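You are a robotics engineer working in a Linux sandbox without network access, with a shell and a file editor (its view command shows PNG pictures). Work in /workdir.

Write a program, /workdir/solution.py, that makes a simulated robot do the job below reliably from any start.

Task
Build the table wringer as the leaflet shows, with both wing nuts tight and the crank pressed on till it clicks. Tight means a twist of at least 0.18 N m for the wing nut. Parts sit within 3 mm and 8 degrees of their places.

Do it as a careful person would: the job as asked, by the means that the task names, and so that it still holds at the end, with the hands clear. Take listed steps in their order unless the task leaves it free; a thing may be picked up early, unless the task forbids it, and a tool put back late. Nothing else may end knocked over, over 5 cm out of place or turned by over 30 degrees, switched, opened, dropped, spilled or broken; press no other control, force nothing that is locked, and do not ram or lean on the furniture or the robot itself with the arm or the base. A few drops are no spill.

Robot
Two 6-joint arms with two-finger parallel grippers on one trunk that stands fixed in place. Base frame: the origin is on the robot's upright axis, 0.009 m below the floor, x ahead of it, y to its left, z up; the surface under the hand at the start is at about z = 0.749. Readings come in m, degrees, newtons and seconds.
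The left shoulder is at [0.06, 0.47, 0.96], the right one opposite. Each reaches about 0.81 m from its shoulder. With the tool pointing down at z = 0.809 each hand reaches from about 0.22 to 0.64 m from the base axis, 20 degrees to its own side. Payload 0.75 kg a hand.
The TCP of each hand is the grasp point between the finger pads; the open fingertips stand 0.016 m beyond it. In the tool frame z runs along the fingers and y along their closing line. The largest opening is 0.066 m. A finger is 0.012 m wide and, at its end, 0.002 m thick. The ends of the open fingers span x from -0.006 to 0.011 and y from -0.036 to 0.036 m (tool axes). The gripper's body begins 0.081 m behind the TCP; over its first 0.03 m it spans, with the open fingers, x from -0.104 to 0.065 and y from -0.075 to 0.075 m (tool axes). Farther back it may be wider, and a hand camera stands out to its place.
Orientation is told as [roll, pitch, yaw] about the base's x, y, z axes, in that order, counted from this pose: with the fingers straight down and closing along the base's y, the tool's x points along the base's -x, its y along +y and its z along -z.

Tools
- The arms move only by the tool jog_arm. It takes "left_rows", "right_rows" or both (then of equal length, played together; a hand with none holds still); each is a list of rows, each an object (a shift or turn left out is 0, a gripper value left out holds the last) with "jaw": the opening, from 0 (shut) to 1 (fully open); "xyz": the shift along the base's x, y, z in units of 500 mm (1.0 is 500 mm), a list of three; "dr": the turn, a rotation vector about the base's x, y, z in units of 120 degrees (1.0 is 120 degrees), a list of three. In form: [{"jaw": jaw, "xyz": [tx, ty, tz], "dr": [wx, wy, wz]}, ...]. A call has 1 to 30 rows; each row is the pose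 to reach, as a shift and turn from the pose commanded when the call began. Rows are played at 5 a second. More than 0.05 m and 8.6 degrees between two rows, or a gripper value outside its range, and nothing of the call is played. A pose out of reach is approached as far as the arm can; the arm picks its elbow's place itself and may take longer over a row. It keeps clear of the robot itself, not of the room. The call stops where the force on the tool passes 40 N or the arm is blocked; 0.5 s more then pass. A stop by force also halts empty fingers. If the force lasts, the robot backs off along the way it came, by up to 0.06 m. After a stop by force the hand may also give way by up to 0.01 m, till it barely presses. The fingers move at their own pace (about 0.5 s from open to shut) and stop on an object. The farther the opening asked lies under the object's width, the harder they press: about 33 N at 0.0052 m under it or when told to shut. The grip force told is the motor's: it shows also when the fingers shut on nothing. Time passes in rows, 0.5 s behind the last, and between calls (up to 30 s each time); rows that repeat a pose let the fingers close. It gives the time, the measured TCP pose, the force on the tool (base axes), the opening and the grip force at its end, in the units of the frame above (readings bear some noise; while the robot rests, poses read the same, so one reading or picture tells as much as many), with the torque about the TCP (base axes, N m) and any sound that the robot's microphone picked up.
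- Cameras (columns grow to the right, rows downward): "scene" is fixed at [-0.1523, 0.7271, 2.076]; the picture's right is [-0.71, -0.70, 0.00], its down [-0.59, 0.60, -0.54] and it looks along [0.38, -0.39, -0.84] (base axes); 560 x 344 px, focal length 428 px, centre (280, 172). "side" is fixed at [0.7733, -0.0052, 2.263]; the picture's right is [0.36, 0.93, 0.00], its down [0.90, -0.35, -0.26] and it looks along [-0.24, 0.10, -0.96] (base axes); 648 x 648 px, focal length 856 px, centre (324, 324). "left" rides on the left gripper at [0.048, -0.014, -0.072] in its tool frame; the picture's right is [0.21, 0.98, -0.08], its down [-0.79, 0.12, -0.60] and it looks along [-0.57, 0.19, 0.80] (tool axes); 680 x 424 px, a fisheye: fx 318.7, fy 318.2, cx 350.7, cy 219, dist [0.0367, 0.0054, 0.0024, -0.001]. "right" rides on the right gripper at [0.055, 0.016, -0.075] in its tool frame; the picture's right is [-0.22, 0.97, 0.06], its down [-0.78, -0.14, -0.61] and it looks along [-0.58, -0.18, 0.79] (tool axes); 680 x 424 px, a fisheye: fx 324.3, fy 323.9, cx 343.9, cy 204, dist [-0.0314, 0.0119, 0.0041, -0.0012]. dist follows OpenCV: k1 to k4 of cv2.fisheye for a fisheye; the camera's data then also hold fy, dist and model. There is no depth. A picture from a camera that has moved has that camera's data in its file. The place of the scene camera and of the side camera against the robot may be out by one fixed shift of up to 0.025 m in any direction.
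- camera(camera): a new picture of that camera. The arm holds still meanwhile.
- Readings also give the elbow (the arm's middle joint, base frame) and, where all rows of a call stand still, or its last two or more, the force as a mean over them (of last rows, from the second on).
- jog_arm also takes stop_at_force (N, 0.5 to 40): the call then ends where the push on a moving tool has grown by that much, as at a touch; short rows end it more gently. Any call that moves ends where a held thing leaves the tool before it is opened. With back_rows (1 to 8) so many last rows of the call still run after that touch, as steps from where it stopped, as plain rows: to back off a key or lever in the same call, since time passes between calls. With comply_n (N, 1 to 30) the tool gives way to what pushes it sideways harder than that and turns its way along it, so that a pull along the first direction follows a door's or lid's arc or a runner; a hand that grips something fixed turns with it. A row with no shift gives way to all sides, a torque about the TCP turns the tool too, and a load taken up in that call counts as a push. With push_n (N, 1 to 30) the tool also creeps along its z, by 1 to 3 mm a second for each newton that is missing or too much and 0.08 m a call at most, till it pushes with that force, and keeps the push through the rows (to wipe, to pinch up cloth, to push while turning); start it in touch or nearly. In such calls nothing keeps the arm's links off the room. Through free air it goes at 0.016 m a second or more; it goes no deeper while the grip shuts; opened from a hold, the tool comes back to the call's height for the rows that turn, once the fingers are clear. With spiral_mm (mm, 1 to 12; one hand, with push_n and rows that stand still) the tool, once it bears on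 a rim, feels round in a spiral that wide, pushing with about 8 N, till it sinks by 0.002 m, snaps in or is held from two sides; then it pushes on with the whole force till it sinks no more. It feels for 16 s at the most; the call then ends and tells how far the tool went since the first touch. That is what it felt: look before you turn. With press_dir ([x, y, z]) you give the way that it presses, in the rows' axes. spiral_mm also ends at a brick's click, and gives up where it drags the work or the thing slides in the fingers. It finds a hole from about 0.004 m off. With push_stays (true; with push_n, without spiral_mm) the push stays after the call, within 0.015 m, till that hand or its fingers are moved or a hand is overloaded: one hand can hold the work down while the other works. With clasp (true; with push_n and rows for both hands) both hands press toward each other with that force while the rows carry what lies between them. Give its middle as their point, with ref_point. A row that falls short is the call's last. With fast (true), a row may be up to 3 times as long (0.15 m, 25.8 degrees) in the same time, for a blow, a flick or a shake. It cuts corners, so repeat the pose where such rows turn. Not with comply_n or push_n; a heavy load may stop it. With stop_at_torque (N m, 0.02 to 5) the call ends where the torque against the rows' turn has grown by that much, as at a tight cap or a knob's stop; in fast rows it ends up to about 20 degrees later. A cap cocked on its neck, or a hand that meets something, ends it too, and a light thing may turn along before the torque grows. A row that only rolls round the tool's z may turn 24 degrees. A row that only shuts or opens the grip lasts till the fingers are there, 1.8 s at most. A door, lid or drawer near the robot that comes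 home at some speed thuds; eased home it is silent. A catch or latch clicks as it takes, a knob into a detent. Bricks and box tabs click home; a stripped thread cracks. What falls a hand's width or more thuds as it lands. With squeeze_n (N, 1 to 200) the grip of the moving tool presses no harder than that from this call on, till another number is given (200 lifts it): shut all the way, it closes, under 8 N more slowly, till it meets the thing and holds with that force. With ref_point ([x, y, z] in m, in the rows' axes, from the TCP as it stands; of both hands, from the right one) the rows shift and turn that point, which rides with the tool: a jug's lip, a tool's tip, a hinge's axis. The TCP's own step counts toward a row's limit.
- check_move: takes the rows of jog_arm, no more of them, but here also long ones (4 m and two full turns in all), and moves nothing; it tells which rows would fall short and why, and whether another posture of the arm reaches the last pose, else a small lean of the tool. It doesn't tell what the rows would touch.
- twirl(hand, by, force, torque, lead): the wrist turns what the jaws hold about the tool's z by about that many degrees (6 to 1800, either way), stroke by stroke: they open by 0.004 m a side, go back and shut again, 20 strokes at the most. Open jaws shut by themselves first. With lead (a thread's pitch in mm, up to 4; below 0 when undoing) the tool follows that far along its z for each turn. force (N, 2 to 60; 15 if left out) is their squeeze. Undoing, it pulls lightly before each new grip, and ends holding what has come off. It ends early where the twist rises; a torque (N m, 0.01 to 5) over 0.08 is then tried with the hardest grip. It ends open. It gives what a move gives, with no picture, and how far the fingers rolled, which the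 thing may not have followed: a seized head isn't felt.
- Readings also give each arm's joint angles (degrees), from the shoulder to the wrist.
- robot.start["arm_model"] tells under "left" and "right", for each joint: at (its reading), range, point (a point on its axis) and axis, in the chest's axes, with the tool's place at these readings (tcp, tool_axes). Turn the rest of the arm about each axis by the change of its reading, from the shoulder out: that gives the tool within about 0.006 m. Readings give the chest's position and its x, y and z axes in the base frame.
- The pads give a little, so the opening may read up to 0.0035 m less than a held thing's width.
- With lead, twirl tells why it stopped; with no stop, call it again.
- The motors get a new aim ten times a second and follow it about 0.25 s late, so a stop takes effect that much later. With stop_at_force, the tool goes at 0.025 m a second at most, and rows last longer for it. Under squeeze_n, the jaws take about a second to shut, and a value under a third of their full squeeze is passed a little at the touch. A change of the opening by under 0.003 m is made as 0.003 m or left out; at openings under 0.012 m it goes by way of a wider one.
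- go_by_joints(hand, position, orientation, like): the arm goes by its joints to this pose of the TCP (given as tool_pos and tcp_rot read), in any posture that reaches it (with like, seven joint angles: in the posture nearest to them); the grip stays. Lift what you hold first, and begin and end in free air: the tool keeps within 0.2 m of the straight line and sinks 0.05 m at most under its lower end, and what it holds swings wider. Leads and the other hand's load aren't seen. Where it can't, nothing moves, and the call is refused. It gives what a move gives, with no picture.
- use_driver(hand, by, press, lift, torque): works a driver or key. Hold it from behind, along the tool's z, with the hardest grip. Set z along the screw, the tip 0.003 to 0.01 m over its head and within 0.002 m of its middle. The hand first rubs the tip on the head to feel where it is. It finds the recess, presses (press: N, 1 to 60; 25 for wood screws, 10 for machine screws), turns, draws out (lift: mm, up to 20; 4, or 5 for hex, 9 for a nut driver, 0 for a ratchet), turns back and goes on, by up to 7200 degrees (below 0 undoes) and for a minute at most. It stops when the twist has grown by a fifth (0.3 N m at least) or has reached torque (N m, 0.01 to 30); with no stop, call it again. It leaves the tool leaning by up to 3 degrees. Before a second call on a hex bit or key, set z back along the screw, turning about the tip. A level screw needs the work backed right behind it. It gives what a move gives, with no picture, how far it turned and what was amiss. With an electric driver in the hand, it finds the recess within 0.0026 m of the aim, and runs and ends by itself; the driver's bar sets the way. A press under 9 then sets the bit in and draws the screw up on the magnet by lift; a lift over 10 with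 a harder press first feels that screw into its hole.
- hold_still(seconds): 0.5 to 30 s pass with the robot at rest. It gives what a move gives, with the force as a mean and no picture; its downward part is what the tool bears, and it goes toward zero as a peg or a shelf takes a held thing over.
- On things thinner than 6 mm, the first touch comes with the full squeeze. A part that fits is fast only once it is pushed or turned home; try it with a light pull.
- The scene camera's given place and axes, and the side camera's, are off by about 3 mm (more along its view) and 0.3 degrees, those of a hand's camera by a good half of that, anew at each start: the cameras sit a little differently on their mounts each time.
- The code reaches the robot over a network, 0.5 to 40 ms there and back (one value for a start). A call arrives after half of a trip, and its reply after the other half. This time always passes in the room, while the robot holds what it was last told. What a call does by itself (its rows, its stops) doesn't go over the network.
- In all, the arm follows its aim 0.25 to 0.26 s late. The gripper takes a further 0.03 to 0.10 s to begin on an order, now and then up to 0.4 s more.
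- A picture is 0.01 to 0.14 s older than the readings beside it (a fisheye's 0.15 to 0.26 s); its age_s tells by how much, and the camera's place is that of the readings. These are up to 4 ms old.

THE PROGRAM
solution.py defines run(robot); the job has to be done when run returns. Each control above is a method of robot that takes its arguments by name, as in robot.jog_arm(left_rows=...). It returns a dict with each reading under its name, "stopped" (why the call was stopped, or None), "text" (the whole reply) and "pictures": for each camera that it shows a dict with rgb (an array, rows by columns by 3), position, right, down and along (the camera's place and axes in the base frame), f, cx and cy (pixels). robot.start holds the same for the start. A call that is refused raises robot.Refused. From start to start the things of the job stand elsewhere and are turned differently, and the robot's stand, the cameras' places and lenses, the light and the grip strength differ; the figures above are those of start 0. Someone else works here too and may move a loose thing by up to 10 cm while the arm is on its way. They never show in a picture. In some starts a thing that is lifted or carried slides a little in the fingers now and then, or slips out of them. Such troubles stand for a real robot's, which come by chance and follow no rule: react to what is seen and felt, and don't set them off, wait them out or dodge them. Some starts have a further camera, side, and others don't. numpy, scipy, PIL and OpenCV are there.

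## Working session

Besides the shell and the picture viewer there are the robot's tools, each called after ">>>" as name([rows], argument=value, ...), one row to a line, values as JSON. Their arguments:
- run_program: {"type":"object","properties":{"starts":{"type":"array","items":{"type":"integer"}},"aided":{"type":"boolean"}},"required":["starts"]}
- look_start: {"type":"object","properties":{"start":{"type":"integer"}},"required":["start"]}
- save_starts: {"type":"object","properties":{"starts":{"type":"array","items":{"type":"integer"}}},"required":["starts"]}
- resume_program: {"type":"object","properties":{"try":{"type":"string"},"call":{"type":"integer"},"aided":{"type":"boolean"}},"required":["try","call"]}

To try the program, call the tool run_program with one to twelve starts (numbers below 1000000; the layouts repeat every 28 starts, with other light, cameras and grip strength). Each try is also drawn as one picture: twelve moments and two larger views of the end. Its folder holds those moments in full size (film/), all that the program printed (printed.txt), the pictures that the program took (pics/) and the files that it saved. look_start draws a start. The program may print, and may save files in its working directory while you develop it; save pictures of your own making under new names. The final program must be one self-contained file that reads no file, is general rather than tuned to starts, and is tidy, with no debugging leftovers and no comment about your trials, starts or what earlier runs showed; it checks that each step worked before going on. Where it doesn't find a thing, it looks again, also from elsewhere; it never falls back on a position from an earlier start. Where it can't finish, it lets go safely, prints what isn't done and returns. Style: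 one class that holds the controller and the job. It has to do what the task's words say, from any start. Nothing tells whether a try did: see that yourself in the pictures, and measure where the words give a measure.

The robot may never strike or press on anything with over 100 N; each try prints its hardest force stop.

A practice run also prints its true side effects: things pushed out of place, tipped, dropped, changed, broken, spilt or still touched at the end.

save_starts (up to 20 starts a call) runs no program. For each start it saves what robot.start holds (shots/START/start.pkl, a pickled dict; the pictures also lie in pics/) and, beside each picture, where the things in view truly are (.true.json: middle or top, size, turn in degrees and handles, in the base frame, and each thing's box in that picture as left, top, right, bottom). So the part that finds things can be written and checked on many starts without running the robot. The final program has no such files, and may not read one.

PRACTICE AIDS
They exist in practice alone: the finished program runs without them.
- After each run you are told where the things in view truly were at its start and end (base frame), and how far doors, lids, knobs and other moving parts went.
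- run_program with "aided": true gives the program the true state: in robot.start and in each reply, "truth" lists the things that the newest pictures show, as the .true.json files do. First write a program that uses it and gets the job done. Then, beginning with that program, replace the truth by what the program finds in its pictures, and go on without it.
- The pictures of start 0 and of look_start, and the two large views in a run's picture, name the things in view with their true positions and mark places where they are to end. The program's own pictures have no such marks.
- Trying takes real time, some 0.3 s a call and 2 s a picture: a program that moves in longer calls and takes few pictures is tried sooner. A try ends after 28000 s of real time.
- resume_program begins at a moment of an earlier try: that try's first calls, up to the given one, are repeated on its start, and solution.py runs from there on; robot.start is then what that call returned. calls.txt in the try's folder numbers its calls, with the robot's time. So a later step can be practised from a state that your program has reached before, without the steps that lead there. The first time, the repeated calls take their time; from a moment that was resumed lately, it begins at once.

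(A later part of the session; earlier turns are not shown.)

```bash
cd /workdir; cat src/j_handle.py src/g_move.py
```

```text
    # ------------------------------------------------------------ handling

    def set_jaws(self, arm, opening, squeeze=200):
        rows = [{"jaw": float(np.clip(opening / OPEN, 0, 1))}] * (2 if squeeze == 200 else 5)
        self.note(self.robot.jog_arm(**{arm.name + "_rows": rows}, squeeze_n=squeeze))
        if self.reply["stopped"]:
            self.lose_step(arm)

    def withdraw(self, arm, back=0.0, up=0.0):
        """Draws the tool back and up, as far as the arm reaches."""
        away = way_off(arm, arm.tool, self.ground(arm.load))
        goal = raised(arm, solve(arm, shift(*away * back) @ arm.tool), up or 1e-6)
        self.follow(arm, paced(arm.name, np.linspace(arm.aim, goal, 9), 0.02))

    def grasp(self, leg, thing):
        arm, grip, planned = leg.arm, leg.twin @ leg.grip.pose, thing.pose
        wide = min(leg.grip.opening + 0.02, OPEN) if thing.kind.small else OPEN
        away = way_off(arm, thing.pose @ grip, self.ground(thing))
        self.travel(arm, shift(*away * 0.07) @ thing.pose @ grip, wide)
        self.see_lying(self.look(arm), thing, True)
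        if norm(gap(thing.pose @ grip, planned @ grip) / [0.02, 0.02, 0.02, 0.3, 0.3, 0.3]) > 1:
            raise Setback("it has moved")
        self.line(arm, shift(*away * 0.032) @ thing.pose @ grip, pace=0.02, opening=leg.grip.opening)
        self.see_lying(self.look(arm), thing, False)
        self.settle(arm, shift(*away * 0.032) @ thing.pose @ grip, 3, 1)
        if self.line(arm, thing.pose @ grip, pace=0.015, free=False):
            raise Setback("the fingers ran into something")
        error = gap(thing.pose @ grip, arm.tool)[:3]
        if norm(error * [1, 1, 0.7]) > 1.3 * MM:
            self.line(arm, shift(*np.clip(0.8 * error, -2 * MM, 2 * MM)) @ thing.pose @ grip, free=False)
        self.trace("grasp", None, thing, gap(arm.tool, thing.pose @ grip))
        self.set_jaws(arm, 0, 20 if thing.kind.name == "buffer" else 200)
        arm.load, arm.grip = thing, leg.grip
        aside = (inv(arm.tool) @ thing.pose @ grip)[:3, 3] * [1, 0, 1]
        arm.hold = shift(*aside) @ inv(leg.grip.pose)

    def check_load(self, arm):
        """Makes sure that the part is still held, and gives the view that shows how."""
        self.trace("width", None, arm.load, [arm.width - arm.grip.width, 0, 0, 0, 0, 0])
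        if not -0.008 < arm.width - arm.grip.width < 0.005:
            raise Setback("it is not held as it should be")
        view = self.look(arm)
        self.see_load(arm, view)
        return view

    def release(self, arm):
        self.set_jaws(arm, max(arm.grip.opening, arm.width + 0.008))
        arm.load = None
        self.withdraw(arm, back=0.04)

    def put_down(self, arm, pose, settled, checked=True):
        self.travel(arm, shift(z=0.025) @ pose @ inv(arm.hold))
        if checked:
            self.check_load(arm)
        self.settle(arm, shift(z=0.012) @ pose @ inv(arm.hold), 2, 1)
        self.line(arm, shift(z=-0.002) @ pose @ inv(arm.hold), pace=0.008, free=False)
        if gap(arm.tool @ arm.hold, pose)[2] > 0.002:
            self.line(arm, shift(z=-0.005) @ pose @ inv(arm.hold), free=False)
        self.trace("down", None, arm.load, gap(arm.tool @ arm.hold, pose))
        way = gap(settled, pose)[:2]
        if norm(way) > 0.05:   # where it is too heavy to carry, it is slid
            self.line(arm, shift(*way, 0.002) @ pose @ inv(arm.hold), pace=0.012, free=False)
            self.push(arm, shift(*gap(arm.tool @ arm.hold, pose)[:2], -0.002) @ pose @ inv(arm.hold), np.zeros(3))
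            settled = shift(*gap(arm.tool @ arm.hold, settled)[:2]) @ settled
            self.trace("slid", None, arm.load, gap(arm.tool @ arm.hold, shift(*way) @ pose))
        arm.load.pose, arm.load.grudges = settled, 0
        self.release(arm)

    def set_aside(self, arm):
        """Puts the load down at a handy place, however it is held."""
        thing = arm.load
        stops, ground = self.stops_for(thing, 4), self.ground(thing)
        poses = stops.poses[:, None] @ thing.kind.twins
        places = poses[..., :2, 3]
        costs = (effort(arm, shift(z=0.003) @ poses @ inv(arm.hold), arm.width + 0.01, ground) + stops.costs[:, None]
                 + 5 * norm(places - arm.tool[:2, 3]) + 30 * np.maximum(norm(places - SHOULDER[arm.name][:2]) - 0.48, 0)
                 + 4 * (1 - poses[..., 2, :3] @ (arm.tool @ arm.hold)[2, :3]))
        if np.isinf(costs.min(initial=np.inf)):
            raise Setback("there is no room to put it down")
        i, j = np.unravel_index(costs.argmin(), costs.shape)
        self.put_down(arm, poses[i, j], stops.poses[stops.settles[i]], False)

    def let_down(self, arm):
        """Lowers the load onto whatever lies below it, and lets go."""
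        thing = arm.load
        thing.pose = arm.tool @ arm.hold
        room = headroom(self.ground(thing), apply(thing.pose, sketch(thing.kind.form)))[0]
        with suppress(Setback):
            self.line(arm, shift(z=-max(room, MM)) @ arm.tool, pace=0.008, free=False)
        self.lose(thing)
        self.release(arm)

    def recover(self):
        """Frees the working hand after a setback: a part that is still held is put down."""
        arm = self.busy
        for rid_of in (self.back_out, self.set_aside, self.set_aside, self.let_down) if arm else ():
            with suppress(Setback, self.robot.Refused):
                if arm.load and self.note(self.robot.hold_still(seconds=0.5)) and arm.width < 1.2 * MM:
                    self.write_off(arm)
                if not arm.load:
                    self.set_jaws(arm, arm.width + 0.008)
                    return self.withdraw(arm, back=0.04)
                rid_of(arm)
                if not arm.load:
                    return

    def way_left(self, arm):
        """How far the load is from its seat, if it is in line with it; else infinity."""
        name = arm.load.kind.name
        offset = gap(inv(self.frame.pose) @ arm.tool @ arm.hold, seat_of(name, arm.load.end, self.scale))[:3]
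        along, *across = np.roll(offset, int(name != "crank"))
        return along if norm(np.array(across)) < 0.02 and along > -0.03 else np.inf

    def back_out(self, arm):
        """Draws a load that is partly in its place straight out; a nut is left on its stud."""
        thing, left = arm.load, self.way_left(arm)
        lined_up, entry, _ = np.array(STAGES[thing.kind.name]) * self.scale * MM
        if thing.kind.name == "wing nut" and left < entry - 0.003:
            self.write_off(arm)
            self.release(arm)
        elif left < lined_up:
            way_out = self.frame.pose @ short_of(thing.kind.name, inv(self.frame.pose), lined_up - left + 0.005)
            self.line(arm, way_out @ arm.tool, pace=0.01, free=False)

    def write_off(self, arm):
        """The load has left the fingers; over its seat, it may have dropped into place."""
        thing, left = arm.load, self.way_left(arm)
        name, thing.pose, arm.load = thing.kind.name, arm.tool @ arm.hold, None
        if left < STAGES[name][0] * self.scale * MM + 0.02:
            left = {"wing nut": THREAD, "crank": left}.get(name, 0)
            thing.pose = self.frame.pose @ short_of(name, seat_of(name, thing.end, self.scale), left)
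            thing.placed = True
        else:
            self.lose(thing)

    def line_up(self, arm, place):
        """Brings the load to a place given in the frame's axes; gives the frame's pose as seen."""
        kind = arm.load.kind
        weights = (0.35, 1.5, 1.5) if kind.name == "crank" else (1, 1, 0.35)
        for last in (False, False, True):
            base = self.see_frame(self.check_load(arm))
            error = misfit(kind.name, inv(base) @ arm.tool @ arm.hold, place)
            self.trace("lineup", None, arm.load, error)
            if last or norm(error * [*weights, 0.04, 0.04, kind.form.radius + 0.02]) < 2.5 * MM:
                return base
            self.settle(arm, base @ place @ inv(arm.hold), 0.7 if kind.name == "crank" else 1.5, 2)

    def lower(self, arm, base, seat, *heights, pace=0.006):
        """Lowers the load to some heights over its seat; tells by how much it fell short."""
        self.line(arm, *(base @ shift(z=z) @ seat @ inv(arm.hold) for z in heights), pace=pace, free=False)
        error = gap(inv(base) @ arm.tool @ arm.hold, shift(z=heights[-1]) @ seat)
        self.trace("lower %.0f" % (heights[-1] * 1e3), None, arm.load, error)
        return error[2]

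    def insert(self, arm, seat):
        """Lowers the load into the frame, trying a little to each side if it lands on top."""
        thing = arm.load
        lined_up, entry, let_go = np.array(STAGES[thing.kind.name]) * self.scale * MM
        self.travel(arm, self.frame.pose @ shift(z=lined_up + 0.012) @ seat @ inv(arm.hold))
        for aside in SIDESTEPS:
            aim = shift(*aside) @ seat
            base = self.line_up(arm, shift(z=lined_up) @ aim)
            if (self.lower(arm, base, aim, entry + 0.003, max(entry - 0.009, let_go)) < 0.005
                    and self.lower(arm, base, seat, let_go - 0.001, pace=0.012) < 0.006):
                return self.leave_at(arm, self.frame.pose @ seat)
            self.line(arm, base @ shift(z=lined_up) @ seat @ inv(arm.hold), pace=0.015)
        raise Setback("it does not go in")

    def slip_pan_in(self, arm, seat):
        """Dips a corner of the pan into its pocket, slides it against the rim and levels the pan."""
        side = np.sign((seat @ inv(arm.hold))[1, 3])
        self.travel(arm, self.frame.pose @ shift(z=0.03) @ seat @ inv(arm.hold))
        base = self.line_up(arm, shift(z=0.018) @ seat)
        for x, y, z, tip, along, aside in PAN_PATH:
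            pose = base @ shift(x * MM, side * y * MM, z * MM) @ rx(-4 * side * tip) @ ry(1.7 * tip) @ seat
            self.push(arm, pose @ inv(arm.hold), base[:3, :2] @ [along, side * aside], 4)
            self.trace("panpath", None, arm.load, gap(inv(base) @ arm.tool @ arm.hold, seat))
        self.leave_at(arm, self.frame.pose @ seat)

    def leave_at(self, arm, pose):
        arm.load.pose, arm.load.placed = pose, True
        self.release(arm)

    def seat_error(self, thing):
        """How far a part is seen to lie from its seat, in the frame's axes."""
        kind, base, others = thing.kind, self.frame.pose, self.bodies(thing)
        seat, misses = seat_of(kind.name, thing.end, self.scale), MISSES.get(kind.name, [SAME])
        ends = 0 if kind.small or kind.name == "crank" else 0.1
        slack = SEAT_SLACK.get(kind.name, (2.5 if kind.small else 4, 1.5, 2.5, 1.5, 1.5, 1.5))
        views, telling, finds = [], [], []

        def about(pose):
            return expect(kind.form, pose, slack, base, pose[:3, 3])

        for end in 2 * SIDES:
            spot = apply(base @ seat, [end * ends, 0, kind.form.centre[2]])
            view = self.inspect(spot, 0.14 if kind.small else 0.17, [thing], views, ["left"])
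            view.pose = base @ inv(self.see_frame(view)) @ view.pose
            views.append(view)
            found = max((track(view, about(pose), others, 300 + 900 // len(misses))
                         for pose in thing.pose @ misses), key=lambda found: found.score)
            self.trace("seated", view, thing, found)
            if found.score > (0.13 if thing.seated else 0.2) and found.count > 30 and found.weakest > 0.1:
                telling, finds = [*telling, view], [*finds, found]
                found = max((fit(telling, about(found.pose), others) for found in finds),
                            key=lambda found: found.score + found.weakest)
                pose = nearest_twin(kind, found.pose, base @ seat)
                if "roller" in kind.name:   # its two ends count alike
                    along = np.mean([(found.pose - pose)[:3, 3] @ base[:3, 0] for found in finds])
                    pose = shift(*along * base[:3, 0]) @ pose
                error = misfit(kind.name, inv(base) @ pose, seat)
                self.trace("SEAT", None, thing, error)
                if len(finds) > 1 or not ends and sits(kind, error):
                    thing.pose = pose
                    return error
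        if not thing.seated:
            self.lose(thing)
        raise Setback("it is not seen at its seat")

    def slide_roller(self, roller, by):
        """Lifts a roller a little and moves it along its axis."""
        seats, efforts = self.seatings(roller, self.frame.pose)
        a, g, t = np.unravel_index(efforts.argmin(), efforts.shape)
        leg = Record(arm=self.arms[HANDS[a]], grip=roller.kind.grips[g], twin=roller.kind.twins[t])
        self.grasp(leg, roller)
        arm, start = leg.arm, leg.arm.tool
        along = shift(*self.frame.pose[:3, 0] * by)
        self.line(arm, shift(z=0.008) @ start, shift(z=0.008) @ along @ start, pace=0.006)
        self.settle(arm, shift(z=0.004) @ along @ start, 1, 3)
        self.line(arm, shift(z=-0.002) @ along @ start, pace=0.006, free=False)
        roller.pose = along @ roller.pose
        self.release(arm)

    def advance(self, thing, leg):
        """Carries a part over one leg of its way."""
        self.trace("leg", None, thing, leg)
        arm = leg.arm
        thing.grudges = thing.grudges + np.array([[[1.5 * (arm is other and leg.grip is grip)] for grip in thing.kind.grips]
                                                  for other in self.arms.values()])
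        self.grasp(leg, thing)
        if not leg.lifts:
            self.line(arm, leg.stop @ inv(arm.hold), pace=0.012, free=False)
            thing.pose = level(arm.tool @ arm.hold, self.table)
            return self.release(arm)
        gripped = arm.joints
        self.withdraw(arm, up=0.045)
        if arm.joints[1] - arm.aim[1] > 3 and payload(gripped) < 1.5 * thing.kind.weight:
            thing.kind.weight = max(1.1 * thing.kind.weight, payload(gripped))
            self.follow(arm, np.linspace(arm.aim, gripped, 5), free=False)
            self.release(arm)
            raise Setback("it is too heavy at that reach")
        if leg.grip.width is None:
            if arm.width < 1.2 * MM:
                raise Setback("the fingers missed it")
            return self.set_aside(arm)
        self.check_load(arm)
        if leg.stop is not None:
            return self.put_down(arm, leg.stop, leg.settled)
        seats, efforts = self.seatings(thing, self.frame.pose)
        ways_in = {"pan": self.slip_pan_in, "wing nut": self.start_nut, "crank": self.slip_crank_on}
        ways_in.get(thing.kind.name, self.insert)(arm, seats[efforts[leg.choice].argmin()])

    def pull_frame(self, pull):
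        """Takes the frame by a post and slides it along, as far as the fingers keep their hold."""
        arm, frame = self.arms["left"], self.frame
        grips = rz(90 - 90 * pull.end) @ np.array([grip.pose for grip in frame.kind.grips])
        opening, poses = frame.kind.grips[0].opening, np.array([frame.pose, *pull.poses[3::3]])
        costs = (effort(arm, poses[:, None] @ grips, opening, self.ground(frame), 0).max(0)
                 + np.minimum(effort(arm, frame.pose @ grips, OPEN, self.ground(), 0.06), 20))
        grip = grips[costs.argmin()]
        self.travel(arm, frame.pose @ grip @ shift(z=-0.1), opening + 0.01)
        seen = self.see_frame(self.look(arm), 5, 2)
        self.line(arm, seen @ grip @ shift(z=-0.08), pace=0.02)
        if self.line(arm, seen @ grip, pace=0.025):
            raise Setback("the fingers ran into something")
        self.settle(arm, seen @ grip, 2, 1)
        self.set_jaws(arm, 0)
        frame.pose = level(seen, self.table)
        try:
            self.tow(arm, pull.poses[-1])
        finally:
            self.push(arm, arm.tool, np.zeros(3), 4)
            self.set_jaws(arm, opening + 0.015)
            self.withdraw(arm, back=0.1)
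        frame.pose = level(self.see_frame(self.look(arm), 8, 3), self.table)

    def tow(self, arm, end_pose):
        """Draws the held post ever harder towards its goal, swaying it where it is hard to move."""
        frame, grip = self.frame, inv(self.frame.pose) @ arm.tool
        post = (grip @ TIP)[:3, 3]
        start, goal = apply(frame.pose, post)[:2], apply(end_pose, post)[:2]
        way = unit(goal - start)
        force, sway, stops = 7 * way, 0.0, 0
        for step in range(12 + int(norm(goal - start) / 0.005)):
            here = apply(frame.pose, post)[:2]
            left, walked = (goal - here) @ way, norm((post - (grip @ TIP)[:3, 3]) * [1, 1, 0.7])
            if left < 0.005 or stops > 5 or walked > 0.007 or arm.width < 0.01:
                return
            target = goal - way * max(left - 0.025, 0)
            tool = towed(frame.pose, post, here[None] + 0.008 * way, self.scale, 1)[0, 0] @ grip
            tool[:2, 3] += target - (tool @ TIP)[:2, 3]
            levers, outward = levers_of(arm.name, solve(arm, tool)), unit(here - SHOULDER[arm.name][:2])
            lift = np.clip(payload(arm.joints) - 0.7, 0, 9.5 * self.scale ** 3)
            stopped = bool(self.push(arm, tool, [*(force + SIDES[step % 2] * sway * outward), lift]))
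            frame.pose = towed(frame.pose, post, (arm.tool @ TIP)[None, :2, 3], self.scale, 1)[0, 0]
            if step % 3 == 2:
                seen = self.see_frame(self.look(arm), 4, 4)
                frame.pose, post = level(seen, self.table), (inv(seen) @ arm.tool @ TIP)[:3, 3]
            lag = np.append(target - (arm.tool @ TIP)[:2, 3], 0)
            more = 0.7 * np.linalg.solve(levers.T / STIFFNESS @ levers, lag)[:2]
            self.trace("pull %.0f F%s sw%.0f l%.0f w%.0f walk%s" % (left * 1e3, force, sway, lift, arm.width * 1e3, 1e3 * (post - (grip @ TIP)[:3, 3])), None, frame, gap(arm.tool, tool))
            force += more * min(1, 6 / norm(more))
            force *= min(1, 26 / norm(force)) * (1 - 0.25 * stopped)
            labouring = abs(arm.aim[0] - arm.joints[0]) > 4.5 and lag[:2] @ way > 0.6 * min(left, 0.025)
            sway, stops = np.clip(sway + (5 if labouring and not stopped else -4), 0, 26), stops + stopped

    def study_frame(self):
        """Looks at the frame from all round, to calibrate the left arm where it will work."""
        views, anchor = [], self.frame.pose.copy()
        for end in 3 * SIDES:
            spot = apply(anchor, np.array([end * CHEEK, 0, 130]) * self.scale * MM)
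            views.append(self.inspect(spot, 0.2, [self.frame], views[-2::-2], ["left"]))
            self.sightings += self.sight(views[-1], self.frame.kind, self.see_frame(views[-1], 5, 2), anchor)
        self.recalibrate()
        return True


# ---------------------------------------------------------------- the controller and the job

# Poses high over the table: azimuth, radius, tilt and roll, as for the left hand.
OUTLOOKS = [(22, 0.44, 5, 0), (10, 0.22, -15, -25), (-15, 0.24, -15, 0), (-55, 0.36, -12, 25),
            (-50, 0.49, 10, 0), (-25, 0.5, 12, -20), (-5, 0.42, -10, 0)]
PARKED = (5, 0.24, -5, 0)
SIDESTEPS = MM * np.array([(0, 0), (0, 0), (1, 0), (-1, 0), (0, 1), (0, -1), (2, 0), (-2, 0)])
# The pan's way into its pocket: along it, towards the gripped side and up, how far it is tipped,
# and the newtons with which it is pushed along and aside.
PAN_PATH = [(-9, -5, 15, 1, 0, 0), (-9, -5, 4, 1, 0, 0), (-9, 2, 4, 1, 0, 1), (3, 2, 4, 1, 2.3, 0.7),
            (2, 1.5, -2, 0, 2, 0.5), (0, 0, -1, 0, 0, 0)]
SEAT_SLACK = {"pan": (7, 4, 3, 2, 1.5, 2), "crank": (4, 1.5, 1.5, 7, 4, 3)}
# How a part may miss its seat: the pan lies on the rim, the crank slides outwards, droops and turns.
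MISSES = {"pan": [shift(x * MM, 0, z * MM) for x, z in ((0, 0), (0, 5), (-10, 5), (10, 5))],
          "crank": [shift(z=out * MM) @ ry(0.8 * out) @ rz(turn)
                    for out in (0, 6, 11, 16) for turn in range(-45, 46, 15)]}
MOST_LEAD = 0.056   # with its command farther ahead than this, an arm counts as blocked
SNUG, TIGHT, PITCH = 0.13, 0.42, 1 * MM   # twists in N m: a nut begins to bear, and is surely tight
THREAD = 5.5 * MM   # how high over its seat a loose nut rests
SPOT_CORNERS = np.array([(x, y, 0.003) for x in (-0.012, 0.012) for y in (-0.012, 0.012)])


class Setback(Exception):
    """A step did not work out."""


class WringerJob:
    def __init__(self, robot):
        self.robot = robot
        self.arms = {name: Record(name=name, bias=np.zeros(11), lens_shift=SAME, tint=None,
                                  sag=np.zeros(6), load=None, command=None) for name in HANDS}
        for hand, arm in self.arms.items():
            arm.mount = inv(read_tool(robot.start, hand)) @ camera_of(robot.start["pictures"][hand])[1]
        self.table, self.scale, self.busy = 0.74, 1.0, None
        self.snapped = self.frame_astray = False
        self.sightings, self.things, self.swept = [], [], []
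        self.note(robot.start)

    # ------------------------------------------------------------ moving

    def note(self, reply):
        self.reply = reply
        self.snapped |= any(sound in str(reply.get("heard")) for sound in ("snap", "click"))
        for arm in self.arms.values():
            arm.joints = postures(arm.name, read_tool(reply, arm.name))
            arm.tool = biased(arm.name, arm.bias, arm.joints)
            arm.width = reply[arm.name + "_width"]
        return reply

    def learn_sag(self, arm, travel):
        """Learns how far the joints rest from their command, friction aside."""
        lag = arm.joints - postures(arm.name, arm.command)
        shown = np.where(np.abs(travel) > 0.13, lag + np.sign(travel) * PLAY,
                         np.clip(arm.sag, lag - PLAY, lag + PLAY))
        arm.sag = np.clip(arm.sag + (0.85 if norm(travel) > 10 else 0.6) * (shown - arm.sag), -4, 4)
        arm.aim = arm.joints

    def reset_command(self, arm, joints):
        """Goes to a posture by an absolute order, after which the commanded pose is known."""
        pose = forward(arm.name, joints)
        turn = Rotation.from_matrix((pose @ DOWN)[:3, :3]).as_euler("xyz", degrees=True)
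        side = -OUTWARD[arm.name]
        like = np.insert(joints * [side, 1, 1, side, 1, side], 2, 0)
        self.note(self.robot.go_by_joints(hand=arm.name, position=pose[:3, 3].tolist(),
                                          orientation=turn.tolist(), like=like.tolist()))
        arm.command, arm.aim, arm.sag, arm.in_step = pose, arm.joints, arm.joints - joints, True

    def follow(self, arm, path, opening=None, free=True, **options):
        """Plays postures as rows, leading each joint by its sag and friction.

        free tells that the move ends without touching anything. Gives why it stopped, if it did.
        """
        orders, mark, before = [], arm.aim, arm.joints
        lead = np.clip(postures(arm.name, arm.command) + arm.sag - arm.aim, -PLAY, PLAY) * 0.7
        for joints in path:
            going = np.abs(joints - mark) > 0.05
            before = np.where(going & ((joints - mark) * lead < 0), mark, before)
            lead = np.where(going, np.sign(joints - mark) * PLAY, lead)
            mark = np.where(going, joints, mark)
            orders.append(forward(arm.name, joints - arm.sag + lead))
        jaw = {} if opening is None else {"jaw": float(np.clip(opening / OPEN, 0, 1))}
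        for first in range(0, len(orders), 30):
            poses = [arm.command, *orders[first:first + 30]]
            strides = norm(np.reshape([gap(b, a) for a, b in zip(poses, poses[1:])], (-1, 2, 3)))
            fast = {"fast": True} if (strides > (0.049, 0.148)).any() else {}
            rows = [{"xyz": (step[:3] / 0.5).tolist(), "dr": (np.degrees(step[3:]) / 120).tolist(),
                     **jaw} for step in (gap(pose, arm.command) for pose in poses[1:])]
            self.note(self.robot.jog_arm(**{arm.name + "_rows": rows}, **fast, **options))
            arm.command, arm.aim = poses[-1], path[-1]
            if self.reply["stopped"]:
                self.lose_step(arm)
                if "left the tool" in self.reply["stopped"]:
                    raise Setback("it has slipped out of the fingers")
                return self.reply["stopped"]
        if free:
            self.learn_sag(arm, arm.joints - before)
        return None

    def lose_step(self, arm):
        """After a stop the robot commands the pose that it has reached."""
        arm.command, arm.aim, arm.in_step = forward(arm.name, arm.joints - arm.sag), arm.joints, False

    def line(self, arm, *poses, pace=0.03, **options):
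        """Moves the tool straight from pose to pose."""
        rows = [arm.aim]
        for pose in poses:
            start = biased(arm.name, arm.bias, rows[-1])
            step = gap(pose, start)
            path = solve(arm, np.array([moved(start, t * step) for t in np.linspace(0, 1, 25)]))
            if leeway(path).min() < min(-4, leeway(path[0])):
                raise Setback("it is out of reach")
            rows.extend(paced(arm.name, path, pace))
        return self.follow(arm, rows[1:], **options)

    def settle(self, arm, pose, within=1.0, tries=3):
        """Corrects the tool until it is within some millimetres of a pose, sideways above all."""
        for _ in range(tries):
            error = gap(pose, arm.tool)
            if norm(error[3:]) < np.radians(0.7 * within):
                error[3:] = 0
            if norm(error * [1, 1, 0.35, 0.03, 0.03, 0.03]) < within * MM:
                return
            goal = solve(arm, moved(arm.tool, error))
            self.follow(arm, paced(arm.name, np.linspace(arm.aim, goal, 3), 0.015))

    def push(self, arm, tools, forces, rows=3):
        """Takes the tool through poses, leading the soft joints so that the fingertips exert forces."""
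        path = [arm.aim]
        for joints, force in zip(solve(arm, np.reshape(tools, (-1, 4, 4))), np.reshape(forces, (-1, 3))):
            levers = levers_of(arm.name, joints)
            led = joints + np.degrees(levers @ force / STIFFNESS)
            most = np.degrees(MOST_LEAD / max(norm(levers[0]), 0.49))
            led[0] = np.clip(led[0], arm.joints[0] - most, arm.joints[0] + most)
            path.extend(np.linspace(path[-1], led, 1 + rows + int(np.abs(led - path[-1]).max() / 2))[1:])
        return self.follow(arm, path[1:], free=False)

    def shove(self, arm, goal, way, most, done=lambda: False):
        """Presses along a way towards a pose, ever harder up to most newtons, and then eases off."""
        levers = levers_of(arm.name, arm.joints)
        give = way @ (levers.T / STIFFNESS @ levers) @ way
        lead, aside, left = 0, np.zeros(3), gap(goal, arm.tool)[:3] @ way
        for _ in range(50):
            if left < 0.6 * MM or lead > min(MOST_LEAD, most * give) or done():
                break
            lead += np.clip(0.8 * left, MM, max(2.5 * give, 2 * MM))
            if self.push(arm, shift(*aside - way * left) @ goal, way * lead / give):
                break
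            error = gap(goal, arm.tool)[:3]
            self.trace("prod F%.1f r%.0f/%.0f" % (lead / give, -way @ self.reply["left_ft_force"], norm(np.array(self.reply["left_ft_force"]))), None, self.frame, gap(inv(self.frame.pose) @ arm.tool, inv(self.frame.pose) @ goal))
            lead, left = max(lead - left + error @ way, 0), error @ way
            aside = 0.6 * (aside + error - left * way)
        self.push(arm, arm.tool, way * min(0.15 * lead / give, 5), 5)

    def take_turn(self, arm):
        """Only one arm at a time leaves its parking place."""
        if self.busy is not None and self.busy is not arm:
            self.go_aloft(self.busy, PARKED)
        self.busy = arm

    def travel(self, arm, pose, opening=None):
        """Moves the tool to a pose by a route that keeps it and its load clear of everything."""
        self.take_turn(arm)
        goal = solve(arm, pose)
        if leeway(goal) < -4:
            raise Setback("it is out of reach")
        carried = finger_points(max(arm.width, opening or 0))
        if arm.load:
            carried = np.vstack([carried, apply(arm.hold, sketch(arm.load.kind.form))])
        route, clear = safest_route(arm, goal, carried, self.ground(arm.load))
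        paces = np.array([9, 12, 14, 17, 22, 32, 40 if arm.load else 60]) * MM
        if self.follow(arm, paced(arm.name, route, minimum_filter1d(paces[clear], 5)), opening):
            raise Setback("the arm was stopped on its way")
        if not arm.in_step:
            self.reset_command(arm, postures(arm.name, arm.command))

    def go_aloft(self, arm, outlook):
        azimuth, radius, tilt, roll = outlook
        side = OUTWARD[arm.name]
        pose = polar(arm.name, side * azimuth, radius, 1.08, tilt, side * roll)
        if arm.command is None:
            self.reset_command(arm, solve(arm, pose))
        else:
            self.travel(arm, pose, OPEN)
        self.busy = None if outlook is PARKED else arm
```

```bash
cd /workdir; cat src/d_arm.py src/i_plan.py; cat dev/mk dev/xb.py dev/harness.py dev/sb dev/fin.py
```

```text
# ---------------------------------------------------------------- the arms

HANDS = ("left", "right")
SHOULDER = {"left": np.array([0.06, 0.47, 0.96]), "right": np.array([0.06, -0.47, 0.96])}
OUTWARD = {"left": 1, "right": -1}
UPPER_ARM, FOREARM, HAND, ELBOW_BEND = 0.3059, 0.3, 0.1997, 11.23
JOINT_LOW = np.array([-100.0, -95, 24, -168, 14, -168])
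JOINT_HIGH = np.array([100.0, 69, 165, 168, 121, 168])
OPEN = 66 * MM
PLAY = np.array([0.13, 0.65, 0.45, 0.22, 0.18, 0.12])   # degrees that friction holds a joint back
STIFFNESS = np.array([70, 330, 260, 77, 130, 8.0])      # N m for a radian
SHOULDER_TORQUE = 12.05                                 # N m
OWN_WEIGHTS = np.array([20.9, 12.9, 3.9])               # N that act at the end of each link


def forward(hand, joints):
    """Pose of the tool for six joint angles."""
    waist, shoulder, elbow, twist, pitch, roll = np.moveaxis(joints, -1, 0)
    return (shift(*SHOULDER[hand]) @ rz(waist) @ ry(shoulder + ELBOW_BEND) @ shift(z=UPPER_ARM)
            @ ry(elbow - ELBOW_BEND) @ shift(z=FOREARM) @ rz(twist) @ ry(pitch) @ rz(roll)
            @ shift(z=HAND))


def postures(hand, poses):
    """Joint angles that reach the poses; the elbow is straight where they are too far."""
    wrist = poses[..., :3, 3] - HAND * poses[..., :3, 2] - SHOULDER[hand]
    bend = np.arccos(np.clip((norm(wrist) ** 2 - UPPER_ARM ** 2 - FOREARM ** 2)
                             / (2 * UPPER_ARM * FOREARM), -1, 1))
    waist = np.arctan2(wrist[..., 1], wrist[..., 0])
    lean = (np.arctan2(norm(wrist[..., :2]), wrist[..., 2])
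            - np.arctan2(FOREARM * np.sin(bend), UPPER_ARM + FOREARM * np.cos(bend)))
    cw, sw, cf, sf = np.cos(waist), np.sin(waist), np.cos(lean + bend), np.sin(lean + bend)
    forearm = np.stack([cw * cf, sw * cf, -sf, -sw, cw, 0 * cw, cw * sf, sw * sf, cf], -1)
    m = forearm.reshape(*waist.shape, 3, 3) @ poses[..., :3, :3]
    joints = [waist, lean, bend, np.arctan2(m[..., 1, 2], m[..., 0, 2]),
              np.arccos(np.clip(m[..., 2, 2], -1, 1)), np.arctan2(m[..., 2, 1], -m[..., 2, 0])]
    return np.degrees(np.stack(joints, -1)) + [0, -ELBOW_BEND, ELBOW_BEND, 0, 0, 0]


def levers_of(hand, joints):
    """How far the fingertips move for a radian of each joint."""
    tips = (forward(hand, joints + np.vstack([np.zeros(6), np.eye(6) / 100])) @ TIP)[:, :3, 3]
    return (tips[1:] - tips[0]) / np.radians(0.01)


def payload(joints):
    """The weight at the tool that the shoulder can just lift."""
    _, shoulder, elbow, twist, pitch, _ = np.radians(np.moveaxis(joints, -1, 0))
    slope = shoulder + elbow
    spans = np.stack([UPPER_ARM * np.sin(shoulder + np.radians(ELBOW_BEND)), FOREARM * np.sin(slope),
                      HAND * (np.sin(slope) * np.cos(pitch) + np.cos(slope) * np.sin(pitch) * np.cos(twist))], -1)
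    return (SHOULDER_TORQUE - spans @ OWN_WEIGHTS) / np.maximum(spans.sum(-1), 0.1)


def leeway(joints):
    """Degrees left to the nearest joint limit."""
    return np.minimum(joints - JOINT_LOW, JOINT_HIGH - joints).min(-1)


def paced(hand, path, pace):
    """Postures along a path of postures, about pace apart, that start and end gently."""
    poses = forward(hand, path)
    steps = np.maximum(norm(np.diff(poses[:, :3, 3], axis=0)),
                       0.25 * norm(np.diff(poses[:, :3, :3], axis=0)).max(1))
    way = np.concatenate([[0], np.cumsum((steps + 1e-9) / pace)])
    ramp = np.minimum(1, 0.3 + 0.4 * np.arange(np.ceil(way[-1] + min(1.5, 2 * way[-1]))))
    marks = np.cumsum(np.minimum(ramp, ramp[::-1] ** 1.6))
    return np.column_stack([np.interp(marks / marks[-1] * way[-1], way, q) for q in path.T])


def read_tool(reply, hand):
    roll, pitch, yaw = reply[hand + "_tcp_rot"]
    return shift(*reply[hand + "_tool_pos"]) @ rz(yaw) @ ry(pitch) @ rx(roll) @ DOWN


def polar(hand, azimuth, radius, height, tilt=0.0, roll=0.0):
    """A tool pose given round the hand's shoulder; tilt leans the fingers outward."""
    return (shift(*SHOULDER[hand][:2]) @ rz(azimuth) @ shift(radius, 0, height) @ ry(-tilt)
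            @ rz(roll) @ DOWN)


# An arm's bias: six joint offsets and two tilts of its base in degrees, the base's shift in mm.
BIAS_SPREAD = np.array([1.5, 1.2, 1.2, 3, 2.5, 3, 0.6, 0.6, 4, 4, 3])


def stand(hand, bias):
    return (shift(*(SHOULDER[hand] + bias[8:] * MM)) @ rx(bias[6]) @ ry(bias[7])
            @ shift(*-SHOULDER[hand]))


def biased(hand, bias, joints):
    """Where the tool truly is when the joints read as given."""
    return stand(hand, bias) @ forward(hand, joints + bias[:6])


def solve(arm, poses):
    """What the joints read when the tool truly is at the poses."""
    return postures(arm.name, inv(stand(arm.name, arm.bias)) @ poses) - arm.bias[:6]


def adjust(sightings, start):
    """Both arms' biases, the table's height and the kit's scale that best explain the sightings.

    Each sighting is the pose, in a hand's camera, of a thing that stood still at its anchor.
    """
    anchors = list({id(item.anchor): item.anchor for item in sightings}.values())

    def errors(x):
        places = {id(anchor): shift(a * MM, b * MM, x[22] * MM - anchor[2, 3]) @ anchor @ rz(c)
                  for anchor, (a, b, c) in zip(anchors, x[24:].reshape(-1, 3))}
        out = []
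        for item in sightings:
            bias = x[:22].reshape(2, 11)[HANDS.index(item.hand)]
            seen = item.seen.copy()
            seen[:3, 3] *= x[23] / 100
            camera = biased(item.hand, bias, item.joints) @ item.mount
            out.append(item.weights @ gap(inv(camera) @ places[id(item.anchor)] @ inv(seen),
                                          np.eye(4)))
        return np.array(out), places[id(anchors[-1])]

    x = np.concatenate([start, np.zeros(3 * len(anchors))])
    usual = np.concatenate([np.zeros(22), [740, 100], np.zeros(3 * len(anchors))])
    firmness = np.concatenate([BIAS_SPREAD, BIAS_SPREAD, [10, 6], [100] * 3 * len(anchors)]) ** -2.0
    for width in (1000, 30, 12, 6, 4, 4, 4):
        error = errors(x)[0]
        slopes = np.array([(errors(x + 1e-3 * e)[0] - error).ravel() / 1e-3 for e in np.eye(len(x))])
        pull = slopes * np.repeat(1 / (1 + (norm(error) / width) ** 2), 6)
        x = x - np.linalg.solve(pull @ slopes.T + np.diag(firmness),
                                pull @ error.ravel() + firmness * (x - usual))
    return x[:24], errors(x)[1], norm(errors(x)[0])


    # ------------------------------------------------------------ planning

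    def ground(self, *without, extra=()):
        return relief([*self.bodies(*without), *extra], self.table)

    def surroundings(self, *also):
        """The relief without the wringer."""
        return self.ground(self.frame, *(thing for thing in self.things if thing.kind.name in STAGES),
                           extra=[(thing.kind.form, thing.pose) for thing in also])

    def seatings(self, thing, frame_pose):
        """The poses in which a part may sit, and the efforts by arm, grip and pose."""
        name = thing.kind.name
        lined_up, _, let_go = np.array(STAGES[name]) * self.scale * MM
        seats = seat_of(name, thing.end, self.scale) @ turns_at_seat(name)
        ground = self.ground(thing, self.frame, extra=[(self.frame.kind.form, frame_pose)])
        efforts = grip_efforts(self.arms.values(), thing.kind, frame_pose @ short_of(name, seats, let_go),
                               ground, 0.01 + (name != "crank") * (lined_up - let_go))
        efforts[:, [not grip.seats for grip in thing.kind.grips]] = np.inf
        if name == "crank":
            before = grip_efforts(self.arms.values(), thing.kind, frame_pose @ shift(lined_up) @ seats, ground, 0.015)
            efforts = np.maximum(efforts, before) + swing_cost(seats)[:, None]
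        return (seats[:, None] @ thing.kind.twins).reshape(-1, 4, 4), efforts.reshape(*efforts.shape[:2], -1)

    def next_leg(self, thing):
        """Plans a part's way to its seat, or out of the way of the frame if that is to move."""
        if thing.pose is None:
            self.search_again(thing)
        arms, ground, clearing = list(self.arms.values()), self.ground(thing), len(self.swept) > 0
        goal = self.swept[-1] if clearing else self.frame.pose
        final = self.seatings(thing, goal)[1].min(-1)
        if np.isinf(final.min()) and not clearing:
            raise Setback("no hand can reach its seat")
        thing.pose = shift(z=max(0, self.table - corners_of(thing)[:, 2].min())) @ thing.pose
        tipped = thing.pose[2, :3] @ thing.kind.lies[0][2, :3] < 0.7
        try:
            return relay(arms, thing, self.stops_for(thing, 4 if tipped else 1),
                         np.minimum(final, 20) if clearing else final, ground,
                         self.ground(thing, extra=[(self.frame.kind.form, goal)]), clearing)
        except Setback:
            if thing.kind.name == "bar" and grip_efforts(arms, thing.kind, thing.pose, ground).min() > 30:
                return bar_slide(arms, thing, ground, self.plot)
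            if not thing.kind.small and thing.kind.name != "crank":
                raise
        overhead = [other for other in self.things if "roller" in other.kind.name and other.seated
                    and berth(middle(thing), corners_of(self.frame)) < 0]
        try:
            return odd_pinch(arms, thing, self.ground(thing, *overhead))
        except Setback:
            self.lose(thing)
            raise

    def stops_for(self, thing, lies):
        ahead = self.ground(thing, extra=[(self.frame.kind.form, pose) for pose in self.swept[::-2]])
        return free_stops(thing.kind, ahead, self.plot, lies)

    def next_pulls(self):
        loose = [thing for thing in self.things if thing.kind.name in STAGES]
        rollers = [thing for thing in loose if "roller" in thing.kind.name]
        fixed = self.ground(self.frame, *(thing for thing in loose if "roller" not in thing.kind.name))
        return plan_tow(self.arms["left"], self.frame, self.kinds, self.scale, fixed,
                        self.ground(self.frame), self.plot, np.array([middle(t) for t in rollers]))

    def in_the_way(self):
        """The loose parts that the frame would meet or shut in, in the order to move them."""
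        outer = self.frame.kind.form.corners[:8]
        rims, found = apply_each(np.array([self.frame.pose, *self.swept]), outer), []
        for thing in self.things:
            if thing.pose is None or thing.kind.name not in STAGES or "roller" in thing.kind.name:
                continue
            points = apply(thing.pose, sketch(thing.kind.form))
            gaps = [berth(points, rim).min() for rim in rims]
            if min(gaps) < min(0.01, gaps[0] - 0.003) or gaps[-1] < min(0.03, gaps[0] - 0.003):
                found.append(thing)
            elif gaps[-1] < min(0.07, gaps[0]) or not thing.kind.small:
                later = self.ground(thing, self.frame, extra=[(self.frame.kind.form, self.swept[-1])])
                if grip_efforts(self.arms.values(), thing.kind, thing.pose, later).min() > 7:
                    found.append(thing)
        return sorted(found, key=lambda thing: (not thing.kind.small, -thing.kind.form.radius))
#!/bin/bash
# dev/mk tail.py : builds solution.py from src plus dev tails
cd /workdir; cat src/*.py "$@" > solution.py; python -m py_compile solution.py && python -m pyflakes solution.py 2>/dev/null | head
def main(J):
    J.build()

import sys,pickle,traceback,os,copy
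np.set_printoptions(suppress=True,linewidth=220,precision=1)
class Spy:
    def __init__(s,r): s.r=r; s.n=0; s.start=r.start; s.Refused=r.Refused; s.truth={}; s.last=r.start; s.seen=[]; s.t=r.start.get('time_s',0); s.keep(r.start)
    def keep(s,o):
        if o.get('truth'): s.now=o['truth']; s.seen.append((s.n,o['truth']))
    def __getattr__(s,name):
        f=getattr(s.r,name)
        def g(**k):
            s.n+=1; o=f(**k); s.keep(o); s.last=o; s.t=o.get('time_s',s.t)
            if o.get('stopped'): log('  STOP',name,o['stopped'])
            for l in o.get('text','').split('\n'):
                if any(w in l for w in('sound','hear','click','thud','crack','microph')) or (name=='twirl' or 'push_n' in k) and not l.startswith(('left_','right_','chest','time')): log('  TEXT',l)
            return o
        return g
def log(*a): print('%4d %4.0f'%(SPY.n,SPY.t),*a,flush=True)
def six(g): return (np.asarray(g)*[1e3,1e3,1e3,57.3,57.3,57.3]).round(1)
def state(J): return {k:v for k,v in J.__dict__.items() if k not in('robot','reply')}
def checkpoint(J,name):
    pickle.dump(state(J),open('ck_%s_%d.pkl'%(name,SPY.n),'wb')); log('== checkpoint',name,'cpu %.0f'%time.process_time())
def raw(v): return Record(hand=v.hand,lens=v.lens,joints=v.joints,rgb=v.rgb,width=v.width,n=getattr(v,'n',0))
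VIEWS=[]
_snap=WringerJob.snap
def snap(J,arm):
    v=_snap(J,arm); v.n=SPY.n; r=raw(v); r.rgb=None; r.things=[(t.kind.name,t.pose) for t in J.things]; r.hold=getattr(arm,'hold',None) if arm.load else None; r.load=arm.load and arm.load.kind.name; r.bias=arm.bias; VIEWS.append(r); return v
WringerJob.snap=snap
def trace(J,what,view,thing,x):
    if what=='step': checkpoint(J,x[0].split()[0][:4]+(str(x[-1]) if len(x)>2 else '')); return
    if what=='setback': log('SETBACK',x,'['+'>'.join(f.name for f in traceback.extract_tb(sys.exc_info()[2])[-3:])+']'); return
    n=thing.kind.name[:5]
    if what=='width': return
    if what=='leg':
        T=thing.pose@x.twin@x.grip.pose; log('LEG',n,x.arm.name,'cost %.1f'%x.cost,'at',middle(thing)*1e3,'tilt %.0f'%angle(T[:3,2],[0,0,-1]),'odd' if not x.grip.width else 'seat' if x.stop is None else x.stop[:3,3]*1e3); return
    if view is None: log(' ',what,n,six(x),true_rel(J,thing) if what=='SEAT' else crank_rel(J) if what[:4] in('feel','prod','clam') else ''); return
    a=J.arms[view.hand]; old=a.tool@a.hold if what=='load' else thing.pose; new=nearest_twin(thing.kind,x.pose,old); B=inv(a.tool@TIP)
    log(' ',what,n,'s%.0f w%.0f n%d'%(x.score*100,x.weakest*100,x.count),six(gap(B@new@inv(old)@inv(B),SAME) if what=='load' else gap(new,old)),'dw %.1f'%((a.width-a.grip.width)*1e3) if what=='load' else '')
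    z=2; im=cv2.resize((255*(view.rgb[...,::-1]/255.)**.8).astype(np.uint8),None,fx=z,fy=z,interpolation=cv2.INTER_CUBIC) if getattr(view,'im',None) is None else view.im; view.im=im
    for p in edges_in(view,thing.kind.form,x.pose,J.bodies(thing),2.5).pixels: cv2.circle(im,tuple(np.round((p+.5)*z-.5).astype(int).tolist()),1,(255,255,0) if what=='frame' else (255,0,255),-1)
    cv2.imwrite('v%04d.jpg'%view.n,im,[1,80])
WringerJob.trace=trace
_follow=WringerJob.follow; MOVES=open('moves.txt','w')
def follow(J,arm,path,*a,**k):
    q=arm.joints; r=_follow(J,arm,path,*a,**k); T=biased(arm.name,arm.bias,path[-1]); B=inv(rz(path[-1][0]))
    print(SPY.n,sys._getframe(1).f_code.co_name,sys._getframe(2).f_code.co_name,len(path),'dq',path[-1]-q,'eq',arm.joints-path[-1],'err',six(gap(B@arm.tool,B@T)),'sag',arm.sag,'q',arm.joints,'lag',(arm.joints-postures(arm.name,arm.command))*10,arm.name,k.get('free',True),file=MOVES,flush=True); return r
WringerJob.follow=follow
TN={'frame':'frame','leaflet':'leaflet','bar':'top bar','pan':'drip','grey roller':'grey top','cream roller':'cream','rest':'rest','crank':'crank','buffer':'buffer','brass block':'brass','wing nut':'nut','bearing':'bearing'}
def true_rel(J,t):
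    T=[o for _,x in SPY.seen for o in x]
    if not T: return ''
    f=[o for o in T if 'frame' in o['name']][-1]; F=shift(*f['centre'][:2],f['foot_top_z'][0])@rz(heading(J.frame.pose[:3,0])); S=seat_of(t.kind.name,t.end,J.scale); c=apply(S,t.kind.form.centre)
    O=[o for o in SPY.now if TN[t.kind.name] in o['name']]
    if not O: return 'unseen'
    o=min(O,key=lambda o:norm(apply(inv(F),np.array(o['centre']))-c)); return '%s tilt %s yaw %s z %s'%((apply(inv(F),np.array(o['centre']))-c)*1e3,o['tilt'],o['yaw'],o['foot_top_z'])
def crank_rel(J):
    T=[o for _,x in SPY.seen for o in x]
    if not T: return ''
    L=lambda n:[o for o in T if n in o['name']][-1]; f=L('frame'); F=inv(shift(*f['centre'][:2],f['foot_top_z'][0])@rz(heading(J.frame.pose[:3,0]))); P=lambda n:apply(F,np.array(L(n)['centre']))*1e3; k=J.scale
    c=P('crank'); r=P('cream')[0]-12*k
    return 'T eng %.1f yz %s tilt %d cream %.1f grey %.1f'%(180*k+r-c[0]+44*k,c[1:]-[0,80.5*k],L('crank')['tilt'],r,P('grey top')[0])
def run(robot):
    global SPY
    sys.stdout=open('out.txt','w'); SPY=Spy(robot)
    if 'RESUME' in globals():
        J=WringerJob.__new__(WringerJob); J.robot=SPY; r=robot.start if 'left_tool_pos' in robot.start else SPY.hold_still(seconds=0.5)
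        C=[(f,pickle.load(open(f,'rb'))) for f in RESUME]
        f,c=min(C,key=lambda c:sum(norm(c[1]['arms'][h].joints-postures(h,read_tool(r,h))) for h in HANDS)); J.frame_astray=False; J.__dict__.update(c); J.note(r); SPY.n+=int(f[:-4].split('_')[-1]); log('resumed',f)
        if hasattr(J,'kinds'):
            J.kinds=make_kinds(J.scale)
            for t in J.things:
                if t.kind.name in STAGES or t is J.frame: t.kind=J.kinds[t.kind.name]; t.grudges=0
        if 'fixup' in globals(): fixup(J)
    else: J=WringerJob(SPY)
    try: main(J)
    except Exception: traceback.print_exc(file=sys.stdout)
    finally:
        checkpoint(J,'end'); pickle.dump((VIEWS,SPY.seen),open('views.pkl','wb')); sys.stdout.flush()
#!/bin/bash
# setbacks only, repeated ones merged
for d in /workdir/runs/$1*; do echo "== ${d##*/}"; grep -E "checkpoint|SETBACK|STOP|TEXT|Error|line [0-9]+, in|Stopped|built" $d/out.txt | sed -E 's/ +/ /g; s/^ ?([0-9]+) [0-9]+ == checkpoint (\S+).*/\1 <\2>/; s/^ ?([0-9]+) [0-9]+ SETBACK/\1/; s/^ ?([0-9]+) [0-9]+ STOP.*hand\): (.{25}).*/\1 STOP \2/; s/^ ?([0-9]+) [0-9]+ TEXT heard:/\1/; s/\. Not done.*//' | awk '{k=$0; sub(/^[0-9]+ /,"",k); if(k==p){c++}else{if(c)printf "(+%d)",c; c=0; printf "; %s",substr($0,1,140)}; p=k}END{print ""}' | sed -E 's/(; [0-9]+ <[a-z0-9-]+>)+(; [0-9]+ <[a-z0-9-]+>)/\2/g'; done
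# final true errors of all parts: python fin.py 061
from lib import *
TN={'bar':'top bar','pan':'drip','grey roller':'grey top','cream roller':'cream','crank':'crank','buffer':'buffer','brass block':'brass','wing nut':'nut','bearing':'bearing'}
for d in sorted(glob.glob('../runs/%s*'%sys.argv[1])):
    c=pickle.load(open(glob.glob(d+'/ck_end*')[0],'rb')); V,seen=pickle.load(open(d+'/views.pkl','rb'))
    T=[o for _,x in seen[-40:] for o in x]; f=[o for o in T if 'frame' in o['name']][-1]; k=max(f['size'])/.31
    B=[np.array(o['centre']) for o in seen[-1][1] if 'bearing' in o['name']]; h=heading(c['frame'].pose[:3,0])
    if len(B)==2 and abs(wrap(heading(B[0]-B[1])-h,180))<4: h+=wrap(heading(B[0]-B[1])-h,180)
    F=inv(shift(*f['centre'][:2],f['foot_top_z'][0])@rz(h)); K=make_kinds(k); out=[]
    for n in STAGES:
        for e in SIDES[:K[n].count]:
            p=apply(seat_of(n,e,k),K[n].form.centre); O=[apply(F,np.array(o['centre']))-p for o in T if TN[n] in o['name']][-K[n].count:]
            if not O: out.append(n[:3]+'?'); continue
            o=min(O,key=norm)*1e3
            if n=='crank': o[1:]=0
            out.append('%s %.1f%s'%(n[:3],norm(o),o.round(1) if norm(o)>2.3 else ''))
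    print(d[8:],*out)
```

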